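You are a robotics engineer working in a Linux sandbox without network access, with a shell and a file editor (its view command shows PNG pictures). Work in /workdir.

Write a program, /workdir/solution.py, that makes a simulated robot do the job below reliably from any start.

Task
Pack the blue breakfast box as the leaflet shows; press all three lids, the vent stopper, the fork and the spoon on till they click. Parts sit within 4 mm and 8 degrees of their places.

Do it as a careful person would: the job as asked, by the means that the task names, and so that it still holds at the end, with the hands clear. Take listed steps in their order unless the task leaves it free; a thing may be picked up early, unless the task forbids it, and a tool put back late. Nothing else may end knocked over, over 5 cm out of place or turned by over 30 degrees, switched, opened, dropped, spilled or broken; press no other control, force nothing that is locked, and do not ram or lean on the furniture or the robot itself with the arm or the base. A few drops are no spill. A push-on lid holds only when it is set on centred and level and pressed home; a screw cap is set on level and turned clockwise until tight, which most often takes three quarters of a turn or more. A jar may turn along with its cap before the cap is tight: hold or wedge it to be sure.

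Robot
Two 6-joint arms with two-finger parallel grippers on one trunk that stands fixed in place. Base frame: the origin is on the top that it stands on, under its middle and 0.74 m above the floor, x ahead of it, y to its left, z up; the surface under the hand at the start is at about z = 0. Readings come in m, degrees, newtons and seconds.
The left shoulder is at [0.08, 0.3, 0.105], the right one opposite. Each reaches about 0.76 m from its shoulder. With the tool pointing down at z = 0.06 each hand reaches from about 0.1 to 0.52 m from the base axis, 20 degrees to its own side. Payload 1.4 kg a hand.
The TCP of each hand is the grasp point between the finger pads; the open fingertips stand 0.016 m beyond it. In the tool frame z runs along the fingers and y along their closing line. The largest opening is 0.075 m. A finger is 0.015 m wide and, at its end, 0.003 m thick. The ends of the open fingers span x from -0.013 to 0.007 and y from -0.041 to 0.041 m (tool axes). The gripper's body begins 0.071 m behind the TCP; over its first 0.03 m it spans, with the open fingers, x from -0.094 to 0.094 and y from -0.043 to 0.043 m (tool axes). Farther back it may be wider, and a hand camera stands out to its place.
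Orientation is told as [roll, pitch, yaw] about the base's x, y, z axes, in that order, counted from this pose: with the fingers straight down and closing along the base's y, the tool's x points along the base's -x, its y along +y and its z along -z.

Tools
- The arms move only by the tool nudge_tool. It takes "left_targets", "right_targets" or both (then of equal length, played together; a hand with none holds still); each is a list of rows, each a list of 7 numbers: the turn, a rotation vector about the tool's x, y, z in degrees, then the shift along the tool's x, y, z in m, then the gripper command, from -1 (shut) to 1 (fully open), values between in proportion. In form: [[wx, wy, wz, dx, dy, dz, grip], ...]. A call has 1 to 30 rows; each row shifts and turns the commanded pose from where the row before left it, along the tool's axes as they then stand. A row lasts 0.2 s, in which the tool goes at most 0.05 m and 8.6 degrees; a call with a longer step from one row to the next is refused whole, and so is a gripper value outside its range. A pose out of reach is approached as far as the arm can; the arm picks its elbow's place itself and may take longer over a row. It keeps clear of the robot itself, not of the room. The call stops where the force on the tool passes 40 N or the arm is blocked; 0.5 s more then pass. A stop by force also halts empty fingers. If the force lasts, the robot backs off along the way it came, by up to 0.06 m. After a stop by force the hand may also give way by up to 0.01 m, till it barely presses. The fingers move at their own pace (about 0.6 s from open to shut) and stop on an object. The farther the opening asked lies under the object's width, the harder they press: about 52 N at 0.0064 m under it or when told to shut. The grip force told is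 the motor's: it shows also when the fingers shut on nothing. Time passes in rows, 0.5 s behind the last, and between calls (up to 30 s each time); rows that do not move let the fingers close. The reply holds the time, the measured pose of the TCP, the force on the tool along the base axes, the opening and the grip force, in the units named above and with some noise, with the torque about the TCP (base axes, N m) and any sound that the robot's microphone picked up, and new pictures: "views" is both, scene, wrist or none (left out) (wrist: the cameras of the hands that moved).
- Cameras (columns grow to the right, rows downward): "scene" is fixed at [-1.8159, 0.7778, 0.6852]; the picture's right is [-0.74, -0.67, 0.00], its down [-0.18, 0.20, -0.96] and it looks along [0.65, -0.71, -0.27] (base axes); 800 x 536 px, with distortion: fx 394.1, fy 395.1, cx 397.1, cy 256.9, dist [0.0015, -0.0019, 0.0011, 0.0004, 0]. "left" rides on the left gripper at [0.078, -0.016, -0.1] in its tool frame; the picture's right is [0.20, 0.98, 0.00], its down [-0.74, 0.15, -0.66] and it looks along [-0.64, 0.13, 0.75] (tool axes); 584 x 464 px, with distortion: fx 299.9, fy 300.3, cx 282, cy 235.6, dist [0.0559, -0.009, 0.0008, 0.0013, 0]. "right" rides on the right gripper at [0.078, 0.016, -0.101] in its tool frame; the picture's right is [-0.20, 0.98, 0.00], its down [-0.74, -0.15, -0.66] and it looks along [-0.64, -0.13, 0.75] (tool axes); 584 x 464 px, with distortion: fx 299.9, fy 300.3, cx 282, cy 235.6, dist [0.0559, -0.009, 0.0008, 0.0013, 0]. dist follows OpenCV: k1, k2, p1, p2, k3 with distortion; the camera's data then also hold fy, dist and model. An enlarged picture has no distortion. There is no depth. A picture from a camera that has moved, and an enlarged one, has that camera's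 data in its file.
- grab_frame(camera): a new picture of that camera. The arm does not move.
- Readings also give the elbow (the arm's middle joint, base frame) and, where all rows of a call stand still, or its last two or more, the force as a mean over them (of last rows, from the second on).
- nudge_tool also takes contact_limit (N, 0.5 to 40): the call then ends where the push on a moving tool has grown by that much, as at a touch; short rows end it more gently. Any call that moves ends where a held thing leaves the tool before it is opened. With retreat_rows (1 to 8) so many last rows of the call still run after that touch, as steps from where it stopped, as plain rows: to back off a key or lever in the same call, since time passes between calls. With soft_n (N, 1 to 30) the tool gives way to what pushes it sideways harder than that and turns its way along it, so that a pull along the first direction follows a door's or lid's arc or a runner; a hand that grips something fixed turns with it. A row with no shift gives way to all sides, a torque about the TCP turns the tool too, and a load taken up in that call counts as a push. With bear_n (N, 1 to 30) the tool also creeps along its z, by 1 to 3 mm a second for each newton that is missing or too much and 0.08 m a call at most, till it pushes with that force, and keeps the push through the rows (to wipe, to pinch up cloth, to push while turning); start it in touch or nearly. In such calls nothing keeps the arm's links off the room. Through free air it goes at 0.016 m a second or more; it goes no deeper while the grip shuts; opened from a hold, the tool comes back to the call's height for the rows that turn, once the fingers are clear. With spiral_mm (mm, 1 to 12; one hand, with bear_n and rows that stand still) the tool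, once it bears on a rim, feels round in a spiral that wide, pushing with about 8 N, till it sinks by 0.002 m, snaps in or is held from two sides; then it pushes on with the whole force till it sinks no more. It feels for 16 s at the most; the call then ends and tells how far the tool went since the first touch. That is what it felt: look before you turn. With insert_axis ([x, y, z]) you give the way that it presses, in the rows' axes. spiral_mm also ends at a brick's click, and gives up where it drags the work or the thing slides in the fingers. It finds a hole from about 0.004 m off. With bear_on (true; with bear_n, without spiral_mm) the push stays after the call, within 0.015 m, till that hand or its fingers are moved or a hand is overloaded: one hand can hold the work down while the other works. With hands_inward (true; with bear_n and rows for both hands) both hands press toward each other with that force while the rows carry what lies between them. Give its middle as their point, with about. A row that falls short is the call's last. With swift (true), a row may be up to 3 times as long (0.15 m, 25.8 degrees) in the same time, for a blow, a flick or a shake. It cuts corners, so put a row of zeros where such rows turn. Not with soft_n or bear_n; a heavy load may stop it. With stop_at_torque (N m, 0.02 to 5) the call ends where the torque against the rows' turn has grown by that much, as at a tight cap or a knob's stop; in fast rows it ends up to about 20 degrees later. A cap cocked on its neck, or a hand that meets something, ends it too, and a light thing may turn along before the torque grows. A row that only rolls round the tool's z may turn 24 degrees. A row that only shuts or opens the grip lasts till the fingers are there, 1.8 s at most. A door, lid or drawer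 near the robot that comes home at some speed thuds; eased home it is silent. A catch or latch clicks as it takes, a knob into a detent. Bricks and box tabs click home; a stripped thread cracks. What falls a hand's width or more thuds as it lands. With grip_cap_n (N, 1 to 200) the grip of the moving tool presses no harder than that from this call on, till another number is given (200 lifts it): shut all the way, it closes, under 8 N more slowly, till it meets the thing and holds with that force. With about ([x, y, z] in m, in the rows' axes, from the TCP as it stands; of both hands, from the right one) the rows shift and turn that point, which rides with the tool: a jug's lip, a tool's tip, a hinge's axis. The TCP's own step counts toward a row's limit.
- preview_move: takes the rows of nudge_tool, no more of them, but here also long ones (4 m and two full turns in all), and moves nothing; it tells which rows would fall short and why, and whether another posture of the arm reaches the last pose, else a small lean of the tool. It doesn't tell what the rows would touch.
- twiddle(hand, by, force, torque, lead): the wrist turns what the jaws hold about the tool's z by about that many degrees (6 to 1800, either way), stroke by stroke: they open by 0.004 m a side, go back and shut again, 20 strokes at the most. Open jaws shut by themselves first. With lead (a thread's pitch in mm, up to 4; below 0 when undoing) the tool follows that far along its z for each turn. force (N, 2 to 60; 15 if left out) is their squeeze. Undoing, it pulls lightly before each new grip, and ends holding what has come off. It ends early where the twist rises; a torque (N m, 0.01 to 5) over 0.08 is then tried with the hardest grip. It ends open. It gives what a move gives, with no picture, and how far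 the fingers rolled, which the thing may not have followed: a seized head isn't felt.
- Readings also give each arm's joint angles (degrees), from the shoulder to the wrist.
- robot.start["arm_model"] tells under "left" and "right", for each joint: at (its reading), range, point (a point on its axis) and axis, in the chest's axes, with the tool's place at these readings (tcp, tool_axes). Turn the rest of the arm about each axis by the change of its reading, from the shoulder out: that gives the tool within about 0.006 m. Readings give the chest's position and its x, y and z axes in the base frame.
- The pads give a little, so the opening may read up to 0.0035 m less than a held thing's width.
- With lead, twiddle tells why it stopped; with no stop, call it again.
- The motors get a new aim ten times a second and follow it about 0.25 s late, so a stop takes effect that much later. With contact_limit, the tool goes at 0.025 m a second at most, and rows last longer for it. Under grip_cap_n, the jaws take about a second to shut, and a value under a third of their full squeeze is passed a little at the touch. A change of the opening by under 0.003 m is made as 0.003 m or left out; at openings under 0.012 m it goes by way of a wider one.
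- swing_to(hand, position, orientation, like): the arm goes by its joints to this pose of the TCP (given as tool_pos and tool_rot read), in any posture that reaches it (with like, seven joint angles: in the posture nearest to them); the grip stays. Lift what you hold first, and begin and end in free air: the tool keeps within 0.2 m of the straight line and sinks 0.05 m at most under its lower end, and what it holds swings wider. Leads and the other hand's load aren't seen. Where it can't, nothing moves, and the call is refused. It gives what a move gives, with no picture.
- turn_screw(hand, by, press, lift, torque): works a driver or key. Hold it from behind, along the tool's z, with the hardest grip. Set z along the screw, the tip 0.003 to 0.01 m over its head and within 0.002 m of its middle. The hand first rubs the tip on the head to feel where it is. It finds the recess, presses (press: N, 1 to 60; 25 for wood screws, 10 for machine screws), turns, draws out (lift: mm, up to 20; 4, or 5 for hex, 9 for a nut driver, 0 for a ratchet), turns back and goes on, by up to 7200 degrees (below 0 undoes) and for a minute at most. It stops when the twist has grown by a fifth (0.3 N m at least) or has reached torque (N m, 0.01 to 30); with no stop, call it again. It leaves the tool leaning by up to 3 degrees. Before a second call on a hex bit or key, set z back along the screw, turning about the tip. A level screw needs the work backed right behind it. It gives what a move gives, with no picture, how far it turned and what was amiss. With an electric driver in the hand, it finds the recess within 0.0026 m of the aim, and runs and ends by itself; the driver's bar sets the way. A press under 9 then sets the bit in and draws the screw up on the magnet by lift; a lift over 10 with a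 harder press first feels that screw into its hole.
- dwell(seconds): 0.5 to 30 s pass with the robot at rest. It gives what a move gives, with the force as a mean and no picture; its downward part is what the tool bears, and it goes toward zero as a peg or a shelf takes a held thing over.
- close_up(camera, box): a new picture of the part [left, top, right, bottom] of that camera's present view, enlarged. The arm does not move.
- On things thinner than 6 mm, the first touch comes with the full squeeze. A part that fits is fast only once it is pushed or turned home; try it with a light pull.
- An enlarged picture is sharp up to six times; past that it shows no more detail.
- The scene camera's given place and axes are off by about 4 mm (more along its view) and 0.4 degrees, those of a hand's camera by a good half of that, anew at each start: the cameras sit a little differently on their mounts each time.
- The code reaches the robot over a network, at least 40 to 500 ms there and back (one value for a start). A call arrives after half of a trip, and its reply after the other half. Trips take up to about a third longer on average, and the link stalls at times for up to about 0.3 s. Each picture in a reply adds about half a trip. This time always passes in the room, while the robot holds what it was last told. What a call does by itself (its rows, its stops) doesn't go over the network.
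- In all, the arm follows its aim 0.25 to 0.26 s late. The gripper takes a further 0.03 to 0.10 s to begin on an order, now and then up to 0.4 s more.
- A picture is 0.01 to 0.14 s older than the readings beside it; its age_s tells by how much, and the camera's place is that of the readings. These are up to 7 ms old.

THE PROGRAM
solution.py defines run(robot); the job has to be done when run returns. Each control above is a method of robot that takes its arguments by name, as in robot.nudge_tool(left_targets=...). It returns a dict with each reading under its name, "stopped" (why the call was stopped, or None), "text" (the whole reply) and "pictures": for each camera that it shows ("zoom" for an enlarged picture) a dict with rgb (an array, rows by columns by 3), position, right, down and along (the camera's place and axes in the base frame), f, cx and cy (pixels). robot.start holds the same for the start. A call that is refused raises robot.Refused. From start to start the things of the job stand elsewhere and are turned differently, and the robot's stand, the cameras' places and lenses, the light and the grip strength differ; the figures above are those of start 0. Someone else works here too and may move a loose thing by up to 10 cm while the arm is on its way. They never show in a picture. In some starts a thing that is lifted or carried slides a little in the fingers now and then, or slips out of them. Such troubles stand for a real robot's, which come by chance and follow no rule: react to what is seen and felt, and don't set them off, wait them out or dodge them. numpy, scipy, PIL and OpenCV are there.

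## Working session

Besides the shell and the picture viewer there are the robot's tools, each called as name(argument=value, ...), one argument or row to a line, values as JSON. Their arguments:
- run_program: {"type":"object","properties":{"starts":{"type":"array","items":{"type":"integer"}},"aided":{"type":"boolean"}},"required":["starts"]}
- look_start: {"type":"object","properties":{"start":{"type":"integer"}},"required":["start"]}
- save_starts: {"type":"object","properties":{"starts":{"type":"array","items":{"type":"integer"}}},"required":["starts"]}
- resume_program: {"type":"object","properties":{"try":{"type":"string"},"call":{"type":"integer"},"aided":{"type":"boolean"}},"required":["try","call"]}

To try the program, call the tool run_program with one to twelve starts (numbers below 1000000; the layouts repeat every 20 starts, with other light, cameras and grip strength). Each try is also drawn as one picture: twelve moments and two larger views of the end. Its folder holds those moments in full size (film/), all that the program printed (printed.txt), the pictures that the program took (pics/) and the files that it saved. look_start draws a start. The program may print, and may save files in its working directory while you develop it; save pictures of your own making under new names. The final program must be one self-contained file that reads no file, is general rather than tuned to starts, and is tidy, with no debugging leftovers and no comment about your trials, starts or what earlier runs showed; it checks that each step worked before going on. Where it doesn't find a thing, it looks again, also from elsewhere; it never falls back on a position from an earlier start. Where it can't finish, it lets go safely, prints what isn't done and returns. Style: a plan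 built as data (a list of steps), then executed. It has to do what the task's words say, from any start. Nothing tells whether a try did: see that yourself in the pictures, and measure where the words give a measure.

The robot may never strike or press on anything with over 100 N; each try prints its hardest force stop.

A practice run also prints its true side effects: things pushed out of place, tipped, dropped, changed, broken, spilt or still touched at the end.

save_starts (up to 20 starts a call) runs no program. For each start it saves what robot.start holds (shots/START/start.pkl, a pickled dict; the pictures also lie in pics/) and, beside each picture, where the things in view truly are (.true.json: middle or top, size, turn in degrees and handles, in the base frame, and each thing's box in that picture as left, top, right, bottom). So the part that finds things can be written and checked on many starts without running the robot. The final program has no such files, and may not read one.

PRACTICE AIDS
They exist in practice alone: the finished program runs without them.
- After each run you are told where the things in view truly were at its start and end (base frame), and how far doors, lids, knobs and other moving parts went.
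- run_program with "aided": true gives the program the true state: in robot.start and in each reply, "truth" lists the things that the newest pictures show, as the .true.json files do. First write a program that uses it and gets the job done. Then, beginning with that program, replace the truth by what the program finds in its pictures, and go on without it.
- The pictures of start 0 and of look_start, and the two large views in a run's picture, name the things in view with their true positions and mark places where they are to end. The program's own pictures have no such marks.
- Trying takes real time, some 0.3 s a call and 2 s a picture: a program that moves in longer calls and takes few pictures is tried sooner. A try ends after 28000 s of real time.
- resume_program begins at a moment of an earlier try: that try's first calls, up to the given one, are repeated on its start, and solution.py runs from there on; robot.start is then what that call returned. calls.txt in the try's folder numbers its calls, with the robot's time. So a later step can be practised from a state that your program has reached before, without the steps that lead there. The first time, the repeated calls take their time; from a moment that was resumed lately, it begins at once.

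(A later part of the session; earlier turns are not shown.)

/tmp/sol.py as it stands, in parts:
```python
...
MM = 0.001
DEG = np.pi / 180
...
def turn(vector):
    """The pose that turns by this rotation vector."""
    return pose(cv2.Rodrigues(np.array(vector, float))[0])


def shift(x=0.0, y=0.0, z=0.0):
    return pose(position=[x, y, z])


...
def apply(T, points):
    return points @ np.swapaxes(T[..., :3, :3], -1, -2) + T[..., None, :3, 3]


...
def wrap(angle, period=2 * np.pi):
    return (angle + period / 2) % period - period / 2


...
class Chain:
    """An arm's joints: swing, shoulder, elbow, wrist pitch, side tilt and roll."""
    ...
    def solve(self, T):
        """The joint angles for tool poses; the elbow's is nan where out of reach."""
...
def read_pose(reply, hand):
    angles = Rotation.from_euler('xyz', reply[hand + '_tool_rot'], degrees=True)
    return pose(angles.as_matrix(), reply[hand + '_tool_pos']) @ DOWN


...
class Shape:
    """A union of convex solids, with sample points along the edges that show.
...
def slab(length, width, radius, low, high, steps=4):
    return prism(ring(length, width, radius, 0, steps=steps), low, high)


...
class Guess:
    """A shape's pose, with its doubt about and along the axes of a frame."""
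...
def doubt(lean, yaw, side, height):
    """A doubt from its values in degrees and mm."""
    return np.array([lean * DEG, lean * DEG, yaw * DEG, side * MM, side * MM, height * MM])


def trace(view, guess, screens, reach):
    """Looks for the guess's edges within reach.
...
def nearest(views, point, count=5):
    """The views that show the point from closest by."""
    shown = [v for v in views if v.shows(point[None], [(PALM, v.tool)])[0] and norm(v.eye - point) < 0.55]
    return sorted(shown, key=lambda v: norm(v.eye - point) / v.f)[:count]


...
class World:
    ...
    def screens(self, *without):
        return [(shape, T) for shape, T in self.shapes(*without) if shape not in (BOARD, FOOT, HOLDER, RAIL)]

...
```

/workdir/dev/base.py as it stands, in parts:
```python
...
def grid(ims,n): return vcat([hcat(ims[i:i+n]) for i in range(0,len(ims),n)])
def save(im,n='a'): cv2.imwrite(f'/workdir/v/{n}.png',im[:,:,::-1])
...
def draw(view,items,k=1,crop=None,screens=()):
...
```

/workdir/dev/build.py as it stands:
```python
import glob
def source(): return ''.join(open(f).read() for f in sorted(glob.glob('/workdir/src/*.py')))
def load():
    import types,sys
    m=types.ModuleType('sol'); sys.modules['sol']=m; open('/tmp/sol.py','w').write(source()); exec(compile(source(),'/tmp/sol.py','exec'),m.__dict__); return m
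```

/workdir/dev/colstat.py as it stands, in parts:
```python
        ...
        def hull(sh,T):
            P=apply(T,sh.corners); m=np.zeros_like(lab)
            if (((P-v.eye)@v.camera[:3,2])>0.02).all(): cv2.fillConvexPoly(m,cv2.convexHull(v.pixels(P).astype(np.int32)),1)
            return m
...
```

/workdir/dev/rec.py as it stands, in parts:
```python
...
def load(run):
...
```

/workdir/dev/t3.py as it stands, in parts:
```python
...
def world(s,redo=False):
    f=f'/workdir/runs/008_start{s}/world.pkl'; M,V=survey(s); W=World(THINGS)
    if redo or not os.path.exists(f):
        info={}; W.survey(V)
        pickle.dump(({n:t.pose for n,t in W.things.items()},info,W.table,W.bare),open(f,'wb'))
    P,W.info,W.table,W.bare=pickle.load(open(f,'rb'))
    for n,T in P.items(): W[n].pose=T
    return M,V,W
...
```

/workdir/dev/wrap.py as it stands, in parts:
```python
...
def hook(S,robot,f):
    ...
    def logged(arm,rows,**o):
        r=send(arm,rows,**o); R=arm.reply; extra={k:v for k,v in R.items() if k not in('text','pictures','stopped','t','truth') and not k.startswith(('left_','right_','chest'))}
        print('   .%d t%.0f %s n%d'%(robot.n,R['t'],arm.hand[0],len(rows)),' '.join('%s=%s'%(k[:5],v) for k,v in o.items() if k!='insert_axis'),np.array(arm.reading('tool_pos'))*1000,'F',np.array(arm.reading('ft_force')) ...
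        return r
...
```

```bash
cd /workdir; cat runs/009_start2/log.txt | sed -n '17,200p' | cut -c1-210
```

```text
#34/16 carry long divider left 2.388 False
   .35 t82 r n20  [ 168.3 -454.2  205.1] F [-1.  2. -4.] w75.0 g0  {"right joints allow a turn about the tool's z of": [130.0, -130.0]}
   .36 t88 l n27  [381.6 130.5 116.7] F [-6.  2. -3.] w75.0 g0  {"left joints allow a turn about the tool's z of": [150.0, -90.0]}
#37/17 sight long divider [0.1 -0.0 -0.0 1.2 0.1 0.0] match 0.94 seen 256 merit 0.80
   .38 t90 l n2  [381.9 130.   81.3] F [0. 0. 1.] w13.4 g0  {"left joints allow a turn about the tool's z of": [150.0, -90.0]}
#39/18 sight long divider [0.0 -0.0 0.1 -0.2 -0.6 -0.1] match 0.84 seen 175 merit 0.67
   .40 t91 l n1  [381.6 129.7  79.6] F [1. 0. 1.] w13.4 g0  {"left joints allow a turn about the tool's z of": [150.0, -90.0]}
   .41 t93 l n5 conta=12 [381.5 129.7  57.9] F [ 0. -0.  0.] w13.4 g0  {"left joints allow a turn about the tool's z of": [150.0, -90.0]}
#41/18 down None [-0.1 0.2 0.2 -0.1 0.3 -0.2]
   .42 t94 l n1 grip_=200 [380.5 129.6  57. ] F [ 3. -1.  1.] w2.2 g52  {"left joints allow a turn about the tool's z of": [150.0, -90.0]}
   .43 t95 l n2  [380.5 129.6  57. ] F [ 3. -1.  1.] w2.2 g52  {"left joints allow a turn about the tool's z of": [150.0, -90.0]}
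#43/18 closed 0.0022 [-0.2 -0.1 -0.2 1.1 0.2 0.5]
   .44 t96 l n4  [381.4 129.6 116.4] F [-4.  2. -2.] w2.0 g52  {"left joints allow a turn about the tool's z of": [150.0, -90.0]}
   .45 t98 l n6  [300.8 -58.5 121.4] F [-6.  7. -4.] w2.0 g52  {"left joints allow a turn about the tool's z of": [170.0, -70.0]}
#46/19 held long divider [0.1 -0.0 -0.1 0.2 -0.0 -0.1] match 0.87 seen 136 merit 0.66
#46/19 sight box [0.0 -0.1 0.0 0.6 0.7 -0.4] match 1.00 seen 321 merit 0.80
   .47 t100 l n1  [300.1 -60.6 104.6] F [ 4. -6.  2.] w2.0 g52  {"left joints allow a turn about the tool's z of": [170.0, -70.0]}
#48/20 held long divider [0.0 -0.1 0.0 -0.0 0.0 -0.0] match 0.93 seen 132 merit 0.70
#48/20 sight box [-0.0 -0.1 -0.1 -0.4 -0.6 0.4] match 1.00 seen 293 merit 0.78
   .49 t101 l n1  [300.7 -60.4 104. ] F [ 0. -1. -1.] w2.0 g52  {"left joints allow a turn about the tool's z of": [170.0, -70.0]}
   .50 t104 l n11 conta=12 [300.  -61.6  54.6] F [ 2. -3.  1.] w2.0 g52  {"left joints allow a turn about the tool's z of": [170.0, -70.0]}
#50/20 down None [0.1 0.0 0.0 -0.4 -0.8 -2.3]
   .51 t105 l n1  [299.9 -61.8  54.2] F [ 0.  0. -0.] w12.0 g0  {"left joints allow a turn about the tool's z of": [170.0, -70.0]}
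   .52 t107 l n3  [301.1 -61.3 106.3] F [ 2. -4.  1.] w12.0 g0  {"left joints allow a turn about the tool's z of": [170.0, -70.0]}
   .53 t108 l n1  [300.2 -61.2 105.9] F [ 1. -2.  1.] w75.0 g0  {"left joints allow a turn about the tool's z of": [170.0, -70.0]}
#54/21 sight box [-0.1 -0.0 -0.1 -0.8 -0.8 0.1] match 1.00 seen 280 merit 0.77
#54/21 sight long divider [-0.0 0.0 -0.0 0.0 0.2 0.0] match 1.00 seen 123 merit 0.74
#54/21 seated [-0.0 -0.0 -0.0 -0.2 -0.0 0.0]
#54/21 carry short divider right 1.911 False
   .55 t114 l n22  [170.3 454.2 206.2] F [1. 2. 3.] w75.0 g0  {"left joints allow a turn about the tool's z of": [130.0, -130.0]}
   .57 t125 r n50  [259.1 137.1 121.9] F [-2. -9. -3.] w75.0 g0  {"right joints allow a turn about the tool's z of": [20.0, 0.0]}
#58/22 sight short divider [0.0 0.0 -0.1 -0.9 -0.8 0.1] match 0.82 seen 216 merit 0.73
   .59 t127 r n2  [260.8 138.   86.6] F [ 1.  4. -0.] w12.6 g0  {"right joints allow a turn about the tool's z of": [60.0, 0.0]}
#60/23 sight short divider [0.0 0.0 -0.0 0.2 0.6 0.1] match 0.72 seen 197 merit 0.62
   .61 t128 r n1  [260.5 138.9  87.2] F [-1. -2. -1.] w12.6 g0  {"right joints allow a turn about the tool's z of": [60.0, 0.0]}
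   .62 t130 r n5 conta=12 [259.3 139.3  64.8] F [-0.  2.  0.] w12.6 g0  {"right joints allow a turn about the tool's z of": [80.0, 0.0]}
#62/23 down None [-0.0 0.0 -0.2 -0.2 -0.8 -0.3]
   .63 t131 r n1 grip_=200 [259.6 140.4  65.2] F [2. 3. 0.] w2.2 g52  {"right joints allow a turn about the tool's z of": [80.0, 0.0]}
   .64 t132 r n2  [259.7 140.3  64.9] F [ 0. -1. -0.] w2.2 g52  {"right joints allow a turn about the tool's z of": [80.0, 0.0]}
#64/23 closed 0.0022 [0.1 0.0 0.2 0.2 -1.8 -0.3]
   .65 t134 r n4  [261.  139.6 125.3] F [-2. -6. -3.] w2.2 g52  {"right joints allow a turn about the tool's z of": [20.0, 0.0]}
   .66 t137 r n14  [ 314.2 -107.4  118. ] F [-1. -1. -1.] w2.2 g52  {"right joints allow a turn about the tool's z of": [160.0, -80.0]}
#67/24 held short divider [0.2 0.5 0.1 0.4 -0.2 0.0] match 0.91 seen 92 merit 0.69
#67/24 sight box [-0.0 -0.0 0.2 -1.3 1.8 0.4] match 1.00 seen 205 merit 0.71
   .68 t139 r n1  [ 313.3 -104.3  105.6] F [-0.  0.  1.] w2.2 g52  {"right joints allow a turn about the tool's z of": [160.0, -80.0]}
#69/25 held short divider [0.0 0.1 0.1 -0.0 -0.0 0.0] match 0.90 seen 92 merit 0.68
#69/25 sight box [0.0 0.0 0.1 -0.2 0.4 -0.2] match 1.00 seen 200 merit 0.71
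   .70 t140 r n1  [ 312.4 -105.1  103.2] F [1. 1. 2.] w2.2 g52  {"right joints allow a turn about the tool's z of": [160.0, -80.0]}
   .71 t141 r n11 conta=12 [ 312.9 -106.2  103.6] F [-3. -3. -0.] w2.2 g52 stopped in row 3 (right hand): the force on the tool changed by as much as was asked; the commanded pose now lies on the row's line, as
#71/25 down stopped in row 3 (right hand): the force on the tool changed by as much as was asked; the commanded pose now lies on the row's line, as far along as the tool got [-0.1 0.1 0.3 10.2 -0.2 -51.9]
   .72 t142 r n1  [ 312.6 -105.7  103.6] F [-1. -1.  1.] w12.0 g0  {"right joints allow a turn about the tool's z of": [160.0, -80.0]}
   .73 t144 r n3  [ 313.8 -105.5  142.4] F [-2. -2. -1.] w12.0 g0  {'right hand out of reach, approached as far as the arm can': 'row 3 (row 3: joint 4 at its end (1 is at the shoulder); short by 0.014 m and 0.
   .74 t145 r n1  [ 313.9 -105.7  141.5] F [1. 0. 0.] w74.8 g0  {"right joints allow a turn about the tool's z of": [10.0, -80.0]}
#75/26 sight box [-0.0 0.1 -0.2 0.3 -4.1 0.3] match 1.00 seen 314 merit 0.79
#75/26 sight short divider [-0.0 -0.0 0.3 -0.1 0.0 -0.0] match 1.00 seen 57 merit 0.66
#75/26 seated [-0.0 0.0 0.3 0.1 0.0 -0.0]
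#75/26 carry red pot left 3.551 False
   .76 t151 r n20  [ 165.8 -453.6  206.9] F [-2.  2. -3.] w74.8 g0  {"right joints allow a turn about the tool's z of": [130.0, -130.0]}
   .77 t157 l n29  [233.5 296.  108.9] F [-2.  0. -2.] w75.0 g0  {"left joints allow a turn about the tool's z of": [30.0, -220.0]}
#78/27 sight red pot [-0.0 -0.0 0.1 1.2 -3.0 -0.0] match 1.00 seen 161 merit 0.87
   .79 t159 l n2  [235.8 292.2  69.2] F [1. 1. 1.] w52.1 g0  {"left joints allow a turn about the tool's z of": [40.0, -220.0]}
#80/28 sight red pot [-0.1 -0.0 0.2 0.2 -0.4 0.0] match 1.00 seen 180 merit 0.88
   .81 t160 l n1  [235.4 292.8  68.9] F [ 2. -1.  1.] w52.1 g0  {"left joints allow a turn about the tool's z of": [40.0, -220.0]}
   .82 t162 l n4 conta=12 [234.8 292.7  50.9] F [ 2. -0.  2.] w52.1 g0  {"left joints allow a turn about the tool's z of": [40.0, -220.0]}
#82/28 down None [0.1 0.1 0.1 -0.2 0.1 -1.1]
   .83 t163 l n1 grip_=25 [234.6 292.5  50.4] F [-0. -0.  0.] w38.9 g22  {"left joints allow a turn about the tool's z of": [40.0, -220.0]}
   .84 t164 l n2  [234.6 292.5  50.4] F [ 1.  0. -0.] w38.9 g23  {"left joints allow a turn about the tool's z of": [40.0, -220.0]}
#84/28 closed 0.0389 [0.1 0.1 0.2 -0.2 -0.2 -0.6]
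   .85 t165 l n4  [236.3 294.3 109.9] F [-1. -0. -3.] w38.9 g22  {"left joints allow a turn about the tool's z of": [40.0, -220.0]}
   .86 t171 l n25  [ 283.6 -100.6  116.8] F [ 3. -6.  2.] w38.9 g23  {"left joints allow a turn about the tool's z of": [180.0, -60.0]}
#87/29 held red pot [-0.0 -0.1 0.0 -0.1 0.4 1.8] match 0.99 seen 162 merit 0.86
#87/29 sight box [-0.0 -0.0 0.2 1.9 0.1 0.0] match 1.00 seen 217 merit 0.73
   .88 t172 l n1  [286.1 -99.6 101.1] F [ 1. -2.  1.] w38.9 g23  {"left joints allow a turn about the tool's z of": [180.0, -60.0]}
#89/30 held red pot [0.0 -0.3 0.0 -0.1 0.1 0.0] match 0.99 seen 159 merit 0.86
#89/30 sight box [0.1 0.1 0.2 0.8 -0.0 -0.2] match 0.94 seen 349 merit 0.76
   .90 t174 l n1  [ 287.9 -100.4  102.3] F [-2.  4. -2.] w38.9 g23  {"left joints allow a turn about the tool's z of": [180.0, -60.0]}
   .91 t177 l n11 conta=12 [ 285.4 -100.9   48.9] F [-0.  1.  0.] w38.9 g23  {"left joints allow a turn about the tool's z of": [180.0, -60.0]}
#91/30 down None [-0.0 -0.3 -0.0 0.8 -0.4 -0.8]
   .92 t179 l n1  [ 285.1 -100.1   48. ] F [0. 0. 0.] w44.0 g0  {"left joints allow a turn about the tool's z of": [180.0, -60.0]}
   .93 t180 l n3  [ 287.9 -100.   101.9] F [-4.  7. -2.] w44.0 g0  {"left joints allow a turn about the tool's z of": [180.0, -60.0]}
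   .94 t182 l n1  [ 287.5 -100.2  102.4] F [ 1. -0.  1.] w75.0 g0  {"left joints allow a turn about the tool's z of": [180.0, -60.0]}
#95/31 sight box [0.0 -0.0 -0.1 -0.5 -0.2 -0.0] match 0.87 seen 375 merit 0.71
#95/31 sight red pot [-0.0 -0.0 -0.1 -1.2 1.1 -0.1] match 0.95 seen 79 merit 0.73
#95/31 seated [-0.0 0.0 -0.1 0.6 1.5 -0.1]
#95/31 carry green pot right 3.521 False
   .96 t188 l n23  [165.9 453.8 204.8] F [2. 1. 2.] w75.0 g0  {"left joints allow a turn about the tool's z of": [130.0, -130.0]}
   .97 t194 r n27  [147.1 171.7 111.3] F [-1. -7. -2.] w74.8 g0  {"right joints allow a turn about the tool's z of": [100.0, -70.0]}
#98/32 sight green pot [0.0 0.0 0.1 0.7 2.5 -0.4] match 0.99 seen 157 merit 0.86
   .99 t196 r n3  [142.9 174.2  65.5] F [ -1. -10.  -2.] w51.8 g0  {"right joints allow a turn about the tool's z of": [100.0, -60.0]}
#100/33 sight green pot [-0.0 0.1 -0.0 -1.7 1.6 0.3] match 0.85 seen 197 merit 0.76
   .101 t197 r n1  [141.6 174.5  66.3] F [-0.  1.  1.] w51.8 g0  {"right joints allow a turn about the tool's z of": [100.0, -60.0]}
   .102 t199 r n4 conta=12 [139.8 174.3  46. ] F [1. 5. 1.] w51.8 g0  {"right joints allow a turn about the tool's z of": [100.0, -50.0]}
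#102/33 down None [0.1 0.3 -0.1 1.4 1.1 0.3]
   .103 t200 r n1 grip_=25 [139.6 175.3  47.3] F [1. 9. 4.] w38.9 g23  {"right joints allow a turn about the tool's z of": [100.0, -50.0]}
   .104 t202 r n2  [139.7 175.2  46.9] F [1. 4. 3.] w38.9 g23  {"right joints allow a turn about the tool's z of": [100.0, -50.0]}
#104/33 closed 0.0389 [0.0 0.0 -0.1 0.6 1.6 -0.4]
#104/33 setback a pose is out of reach
   .105 t208 r n27  [ 167.4 -455.   206.3] F [-1.  2. -3.] w38.9 g23  {"right joints allow a turn about the tool's z of": [130.0, -130.0]}
```

View /workdir/runs/009_start13/film.png

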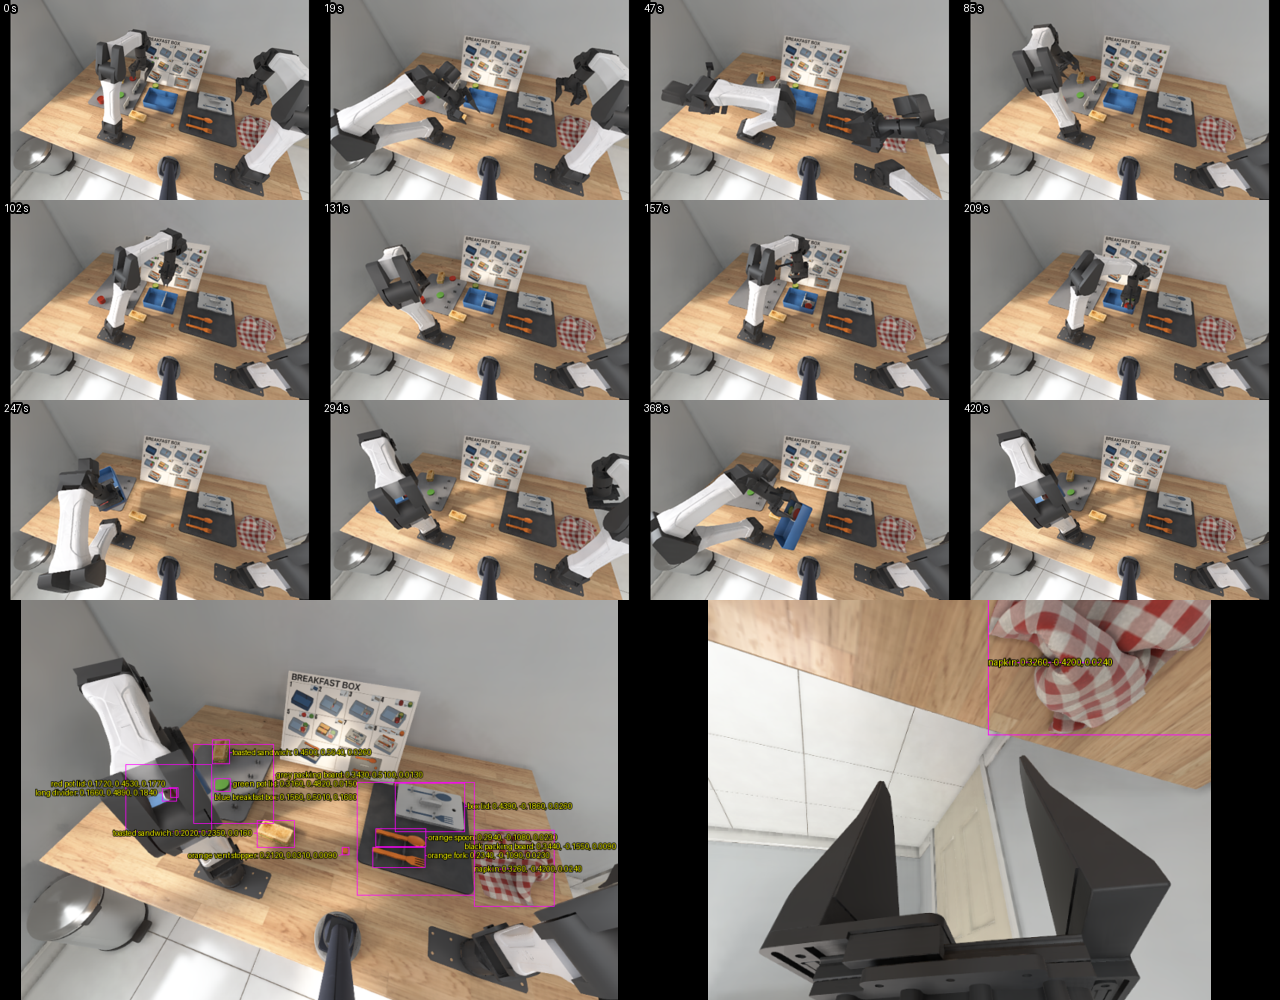

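```bash
cd /workdir; python - <<'E'
p='dev/wrap.py'; s=open(p).read()
s=s.replace("and not k.startswith(('left_','right_','chest'))}","and not k.startswith(('left_','right_','chest')) and 'joints allow' not in k}")
s=s.replace("r or '',extra or ''","(r or '')[:90],str(extra or '')[:200]")
open(p,'w').write(s)
E
cat > lg <<'E'
#!/bin/bash
# lg run from to : log lines whose call number lies in the range
awk -v a=${2:-0} -v b=${3:-99999} '{s=$1; gsub(/[#.]/,"",s); split(s,n,"/"); if (s !~ /^[0-9]/ || (n[1]+0>=a && n[1]+0<=b)) print}' /workdir/runs/$1/log.txt | sed -E 's/\{"(left|right) joints allow[^]]*\],? ?//; s/  +/ /g; s/\[ /[/g' | cut -c1-${4:-230}
E
chmod +x lg; ./lg 009_start13 105 150
```

```text
 .105 t171 l n1 [370.9 73.6 101.9] F [-0. 0. 2.] w38.9 g26 'head pan, tilt': [17.7, 51.6]}
#106/35 held green pot [-0.1 -0.4 0.0 -0.0 0.1 0.2] match 0.92 seen 154 merit 0.79
#106/35 sight box [-0.0 -0.0 -0.1 -0.0 -0.4 0.2] match 0.89 seen 227 merit 0.66
 .107 t172 l n1 [369. 73.6 99.4] F [4. -2. 1.] w38.9 g26 'head pan, tilt': [17.7, 51.6]}
 .108 t175 l n11 conta=12 [369.1 73. 49.5] F [-0. -1. 1.] w38.9 g26 'head pan, tilt': [17.7, 51.6]}
#108/35 down None [0.4 -0.1 0.1 -0.7 -0.4 -0.6]
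 .109 t176 l n1 [369. 73.3 49. ] F [1. 0. 1.] w44.0 g0 'head pan, tilt': [17.7, 51.6]}
 .110 t178 l n3 [368.7 72.4 100.1] F [-1. 2. -2.] w44.0 g0 'head pan, tilt': [17.7, 51.6]}
 .111 t178 l n1 [368.9 72. 101.5] F [-0. 0. -1.] w74.9 g0 'head pan, tilt': [17.7, 51.6]}
#112/36 sight box [-0.0 -0.0 0.1 0.1 0.1 0.2] match 0.91 seen 289 merit 0.71
#112/36 sight green pot [0.0 0.0 0.2 -1.1 -1.2 0.5] match 0.87 seen 101 merit 0.70
#112/36 seated [0.0 -0.0 0.2 -1.5 0.8 0.5]
#112/36 carry red pot lid left 1.523 False
 .113 t186 l n29 [485.2 410. 91.8] F [-6. -2. -1.] w74.9 g0 'head pan, tilt': [17.7, 51.6]}
#114/37 sight red pot lid [0.1 0.0 0.1 0.5 -2.0 1.4] match 0.91 seen 255 merit 0.83
 .115 t187 l n3 [484. 408.2 48.3] F [1. -0. 1.] w57.8 g0 'head pan, tilt': [17.7, 51.6]}
#116/38 sight red pot lid [0.1 -0.0 -0.1 1.3 -1.4 0.7] match 0.75 seen 237 merit 0.68
 .117 t188 l n1 [486. 406.7 48.6] F [-2. -1. 1.] w57.8 g0 'head pan, tilt': [17.7, 51.6]}
 .118 t189 l n3 conta=12 [487. 405.6 34.8] F [-6. -2. -1.] w57.8 g0 'head pan, tilt': [17.7, 51.6]}
#118/38 down None [-0.2 -0.0 -0.1 0.9 -0.5 -0.9]
 .119 t191 l n1 grip_=25 [486.9 405.8 34.5] F [0. 0. -0.] w47.5 g21 'head pan, tilt': [17.7, 51.6]}
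 .120 t192 l n2 [486.9 405.8 34.5] F [-0. -0. 1.] w47.5 g21 'head pan, tilt': [17.7, 51.6]}
#120/38 closed 0.0475 [-0.1 -0.0 -0.1 0.6 -0.5 -0.6]
 .121 t193 l n3 [487.1 405.7 94.3] F [-1. 0. -1.] w47.5 g21 'head pan, tilt': [17.7, 51.6]}
 .122 t198 l n22 [308.7 75.1 95.8] F [-1. 1. 0.] w47.5 g21 'head pan, tilt': [17.7, 51.6]}
#123/39 held red pot lid [0.0 0.4 0.0 -0.0 -0.1 -0.1] match 0.82 seen 168 merit 0.72
#123/39 sight red pot [-0.0 0.0 -0.0 -0.3 0.0 -0.0] match 0.57 seen 33 merit 0.33
 .124 t199 l n2 [308.3 75.8 69.1] F [1. -0. 2.] w47.5 g21 'head pan, tilt': [17.7, 51.6]}
#125/40 held red pot lid [0.1 -0.4 -0.0 0.2 0.0 -0.2] match 0.98 seen 147 merit 0.85
#125/40 sight red pot [0.0 -0.0 0.0 0.3 2.1 0.0] match 0.47 seen 4 merit 0.07
 .126 t200 l n1 [309.4 75.2 67.2] F [-3. 1. -0.] w47.5 g20 'head pan, tilt': [17.7, 51.6]}
 .127 t202 l n3 conta=12 [308.9 75.5 57.3] F [-2. 1. 1.] w47.5 g21 stopped in row 3 (left hand): the force on the tool changed by as much as was asked; the commanded pose now lies on the row's line, as far along as the tool got 'h
#127/40 down stopped in row 3 (left hand): the force on the tool changed by as much as was asked; the commanded pose now lies on the row's line, as far along as the tool got [0.2 0.1 -0.0 -0.1 0.2 -3.2]
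 .128 t204 l n6 bear_=10 [308. 75. 55.9] F [2. -1. 13.] w47.5 g21 'head pan, tilt': [17.7, 51.6]}
#128/40 press 10 [0.4 0.1 -0.0 0.7 -0.3 -1.8]
 .129 t205 l n6 bear_=20 [306.9 74.4 52.1] F [1. 3. 18.] w47.6 g22 'head pan, tilt': [17.7, 51.6]}
#129/40 press 20 [0.5 0.3 0.1 1.8 -0.8 2.0]
 .130 t207 l n6 bear_=30 [305.1 75. 39.8] F [2. 1. 23.] w47.6 g22 'head pan, tilt': [17.7, 51.6], 'heard': 'snap'}
#130/40 press 30 [0.3 0.8 0.1 3.4 -0.2 14.3]
 .131 t208 l n1 [305.2 74.4 39.4] F [0. 2. 24.] w51.1 g0 'head pan, tilt': [17.7, 51.6]}
 .132 t209 l n2 [308.5 73.5 53.8] F [1. -0. -1.] w52.6 g0 'head pan, tilt': [17.7, 51.6]}
 .133 t215 l n1 [308.4 73.4 54.3] F [2. 0. -0.] w61.3 g0 'head pan, tilt': [17.7, 51.6]}
#134/41 sight red pot [-0.0 -0.0 0.0 2.2 1.1 0.5] match 0.42 seen 111 merit 0.34
#134/41 sight red pot lid [0.0 -0.0 0.1 -2.2 -3.8 -0.0] match 0.91 seen 71 merit 0.68
#134/41 seated [0.0 0.0 0.1 4.3 -1.2 -0.0]
#134/41 carry green pot lid left 2.162 False
 .135 t221 l n23 [309.6 412.4 98.6] F [5. 0. -2.] w61.3 g0 'head pan, tilt': [17.7, 51.6]}
#136/42 sight green pot lid [-0.0 -0.0 0.1 1.0 -0.5 0.5] match 0.00 seen 250 merit 0.00
#136/42 find green pot lid
 .137 t226 l n24 [215.6 413.7 202.6] F [2. 4. -0.] w61.3 g0 'the left upper arm leant on something, up to 9 N': '', 'head pan, tilt': [17.7, 51.6]}
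#138/43 setback the green pot lid was not where expected
#138/43 carry green pot lid left 2.771 False
 .139 t231 l n13 [383.2 257.3 108.1] F [-4. 0. -5.] w61.5 g0 'the left upper arm leant on something, up to 5 N': '', 'head pan, tilt': [17.7, 51.6]}
#140/44 sight green pot lid [-0.0 -0.0 0.1 -0.4 2.6 -0.2] match 0.00 seen 254 merit 0.00
#140/44 find green pot lid
 .141 t233 l n9 [272.1 282.8 195.6] F [1. 0. -1.] w61.5 g0 'head pan, tilt': [17.7, 51.6]}
#142/45 setback the green pot lid was not where expected
#142/45 carry green pot lid left 2.597 False
 .143 t237 l n12 [263. 434.7 97.8] F [-2. -2. -3.] w61.5 g0 'head pan, tilt': [17.7, 51.6]}
#144/46 sight green pot lid [-1.7 1.0 0.0 -0.3 0.8 -0.0] match 0.00 seen 250 merit 0.00
#144/46 find green pot lid
 .145 t240 l n10 [181. 415.3 206. ] F [-3. 11. 4.] w61.2 g0 'the left upper arm leant on something, up to 16 N': '', 'head pan, tilt': [17.7, 51.6]}
 .147 t247 l n29 [156.2 370.8 185. ] F [-0. 2. -1.] w61.6 g0 'the left upper arm leant on something, up to 14 N': '', 'head pan, tilt': [17.7, 51.6]}
 .149 t250 l n12 [154.7 381. 186.7] F [2. -1. -3.] w61.6 g0 'head pan, tilt': [17.7, 51.6]}
```

```bash
cd /workdir; cat > /tmp/a.py <<'E'
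from base import *
for run,hand in (('009_start13','left'),('009_start2','left'),('009_start2','right')):
    st,calls=rec.load('/workdir/runs/'+run); ch=Chain(st,hand); C=read_pose(st,hand); qp=ch.solve(C); out=[]
    for i,(n,k,r) in enumerate(calls):
        if n!='nudge_tool' or hand+'_targets' not in k: continue
        if r['stopped'] or 'bear_n' in k or any('out of reach' in x for x in r): break
        qs=[qp]
        for row in k[hand+'_targets']: C=C@shift(*row[3:6])@turn(np.radians(row[:3])); qs.append(ch.solve(C))
        qc=qs[-1]; d=qs[-1]-qs[max(0,len(qs)-3)]; qp=qc; q=ch.solve(read_pose(r,hand))
        out.append(np.r_[i+1,d/DEG,(q-qc)/DEG,(read_pose(r,hand)-C)[:3,3]/MM])
    out=np.array(out); print(run,hand,len(out))
    for j in range(6):
        up=out[:,1+j]>0.5; dn=out[:,1+j]<-0.5
        print('  joint',j,'after +: %.2f±%.2f  after -: %.2f±%.2f  still %.2f±%.2f'%(out[up,7+j].mean(),out[up,7+j].std(),out[dn,7+j].mean(),out[dn,7+j].std(),out[~up&~dn,7+j].mean(),out[~up&~dn,7+j].std()))
    if run=='009_start13': np.set_printoptions(precision=2,suppress=True,linewidth=200); print(out[8:34,[0,1,2,3,7,8,9,10,11,12,13,14,15]])
print(calls[70][2]['text'])
E
./py /tmp/a.py
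```

```text
009_start13 left 20
  joint 0 after +: 0.03±0.23  after -: -0.07±0.06  still -0.03±0.17
  joint 1 after +: -0.12±0.24  after -: 0.32±0.18  still 0.01±0.23
  joint 2 after +: -0.27±0.29  after -: 0.26±0.24  still 0.09±0.16
  joint 3 after +: -0.22±0.08  after -: 0.15±0.11  still 0.02±0.19
  joint 4 after +: -0.08±0.06  after -: 0.09±0.16  still 0.22±0.20
  joint 5 after +: -0.25±0.29  after -: -0.12±0.36  still -0.18±0.11
[[16.   10.81 -5.11  5.16  0.3  -0.03 -0.48  0.33  0.08  0.35 -0.61 -0.34  2.3 ]
 [36.   -4.92  3.65 -2.85  0.01 -0.51  0.5  -0.26 -0.02 -0.41 -0.8  -0.73  0.41]
 [37.   -4.93  3.65 -2.87 -0.02 -0.11  0.17 -0.23 -0.1  -0.13  0.29  0.06 -0.12]
 [39.   -0.16 -0.13  8.66 -0.04  0.43 -0.53  0.22  0.15 -0.28  1.31 -0.83 -0.46]
 [41.   -0.33 -0.59  0.82  0.11  0.29 -0.11  0.03  0.15 -0.14  0.24  0.16 -1.29]
 [42.   -0.06  0.3   1.54 -0.03 -0.18  0.14  0.02  0.15 -0.29 -0.55 -0.92  0.57]
 [43.   -0.    0.   -0.    0.02 -0.16  0.21 -0.04  0.55 -0.23 -0.55 -1.72  0.17]
 [44.   -0.    0.   -0.    0.02 -0.16  0.21 -0.04  0.55 -0.23 -0.55 -1.72  0.17]
 [45.   -0.06  0.28 -9.52  0.03 -0.26  0.46 -0.31  0.26 -0.12 -0.43 -0.7  -0.34]
 [46.   -9.06 -1.24  1.73 -0.14  0.39 -0.84  0.35 -0.07  0.07  1.33 -1.38  1.11]
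 [48.   -0.22 -0.46  3.99  0.01  0.31 -0.43  0.13  0.19  0.07  0.87 -0.95 -0.01]
 [50.   -0.25  0.13 -0.46  0.11  0.24 -0.16  0.02  0.27 -0.17  0.5  -0.54 -0.64]]
009_start2 left 39
  joint 0 after +: -0.25±0.15  after -: -0.19±0.28  still -0.12±0.15
  joint 1 after +: 0.03±0.30  after -: 0.16±0.21  still 0.07±0.27
  joint 2 after +: -0.15±0.27  after -: 0.08±0.43  still 0.01±0.26
  joint 3 after +: -0.00±0.26  after -: 0.21±0.19  still 0.12±0.24
  joint 4 after +: -0.44±0.20  after -: 0.19±0.17  still 0.03±0.25
  joint 5 after +: -0.30±0.34  after -: -0.16±0.23  still -0.03±0.21
009_start2 right 21
  joint 0 after +: 0.11±0.27  after -: 0.23±0.20  still 0.01±0.15
  joint 1 after +: -0.25±0.29  after -: 0.04±0.21  still 0.08±0.14
  joint 2 after +: 0.09±0.30  after -: 0.60±0.50  still -0.13±0.34
  joint 3 after +: -0.27±0.19  after -: -0.06±0.16  still -0.01±0.37
  joint 4 after +: -0.12±0.25  after -: 0.33±0.04  still -0.02±0.14
  joint 5 after +: 0.02±0.11  after -: 0.36±0.31  still -0.06±0.15
t: 141.1
left_tool_pos: [0.1698, 0.4539, 0.2059]
left_tool_rot: [0.2, -13.8, 54.9]
left_ft_force: [0.9, 0.9, 0.7]
left_torque: [0.05, 0.04, -0.01]
left_width: 0.075
left_gripper_force: 0.1
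left_joint angles: [-54.3, -17.6, 0.0, 99.7, 84.1, 90.4, 0.7]
left_elbow: [0.0249, 0.2511, 0.3573]
right_tool_pos: [0.3129, -0.1062, 0.1036]
right_tool_rot: [-0.9, 8.0, 83.7]
right_ft_force: [-2.6, -2.9, -0.4]
right_torque: [-0.06, -0.05, -0.02]
right_width: 0.0022
right_gripper_force: 52.3
right_joint angles: [45.3, 22.7, 0.0, 84.1, 79.0, 95.7, -38.2]
right_elbow: [0.1461, -0.2129, 0.349]
right joints allow a turn about the tool's z of: [160.0, -80.0]
chest position: [0.0001, -0.0, 0.1049]
chest axes: [[1.0, 0.0, 0.0], [0.0, 1.0, 0.0], [0.0, 0.0, 1.0]]
stopped in row 3 (right hand): the force on the tool changed by as much as was asked; the commanded pose now lies on the row's line, as far along as the tool got
```

```bash
cd /workdir; cat > /tmp/a.py <<'E'
from t3 import *
from scipy.spatial import cKDTree
ims=[]
for s in (0,2,5,9,15,13):
    M,V,W=world(s); b=W['box']; hull=Shape([slab(191.2,123.2,8,0,56)],spacing=4,smooth=True); res=[]
    for v in nearest(V,b.middle,6):
        g=Guess(hull,'blue',b.pose,doubt(.1,.1,1,1)); t=trace(v,g,v.hand()+W.screens(b),2.9*MM)
        if not t: continue
        L,pl,ln,fo,prec,_=t; miss=-((pl@v.camera[:3,:3].T)*(apply(b.pose,L)-v.eye)).sum(1)/MM; z=L[:,2]/MM; ok=fo>0.5
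        res.append(' '.join('%4.1f±%.1f'%(np.median(miss[m]),miss[m].std()) if m.sum()>3 else '    -   ' for m in (ok&(z>55),ok&(z<1),ok&(z>1)&(z<55))))
        if s in(2,15) and len(ims)<(3 if s==2 else 6): ims.append(draw(v,[(hull,b.pose)],500,apply(b.pose,hull.corners),v.hand()))
    print(s,' | '.join(res))
save(grid(ims,3))
E
./py /tmp/a.py
```

```text
0  0.0±0.1 -1.3±0.9  0.1±0.2 |  0.2±0.2     -        -    | -0.1±0.2  0.2±0.8  0.1±0.2 |  0.1±0.2 -0.7±0.2  0.2±0.2 | -0.2±0.1 -1.7±0.4  0.2±0.2 | -0.1±0.1 -1.6±0.3  0.3±0.2
2  0.1±0.2     -        -    | -0.0±0.1 -1.3±0.4  0.1±0.4 | -0.1±0.1 -1.6±0.5  0.2±0.3 |  0.1±0.2 -2.4±1.2 -0.1±0.3 | -0.1±0.1 -1.8±0.3 -0.1±0.4 |  0.1±0.3 -1.5±0.9 -0.1±1.4
5  0.2±0.1     -        -    | -0.1±0.2 -1.3±0.3  0.3±0.4 |  0.2±0.2 -2.3±0.8  0.1±0.5 | -0.1±0.1 -1.7±0.9  0.1±0.2 | -0.1±0.2 -1.8±0.4 -0.0±0.5 |  0.2±0.2 -1.2±0.3  0.0±0.9
9  0.1±0.2     -        -    | -0.2±0.3 -1.5±0.5  0.1±0.3 | -0.2±0.2 -2.0±0.2 -0.3±0.8 |  0.1±0.2 -3.4±1.0 -0.3±0.9 |  0.2±0.1 -2.1±1.1 -0.2±0.3 |  0.0±0.1 -1.8±0.2  0.1±0.2
15  0.1±0.1     -        -    | -0.2±0.1 -1.3±0.9  0.1±0.9 |  0.0±0.2 -1.6±0.2 -0.1±0.4 |  0.2±0.2 -0.9±0.2  0.1±0.3 | -0.1±0.1 -1.4±0.2  0.4±0.2 |  0.3±0.2 -1.8±0.6 -0.2±0.5
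13 -0.2±0.2 -1.3±0.8 -0.1±0.3 |  0.2±0.1     -        -    | -0.1±0.2 -2.1±0.2 -1.3±0.4 |  0.2±0.2 -0.9±0.1 -0.0±0.2 |  0.1±0.1 -1.2±0.3 -0.3±0.4 | -0.1±0.2 -1.8±0.3  0.6±0.2
```

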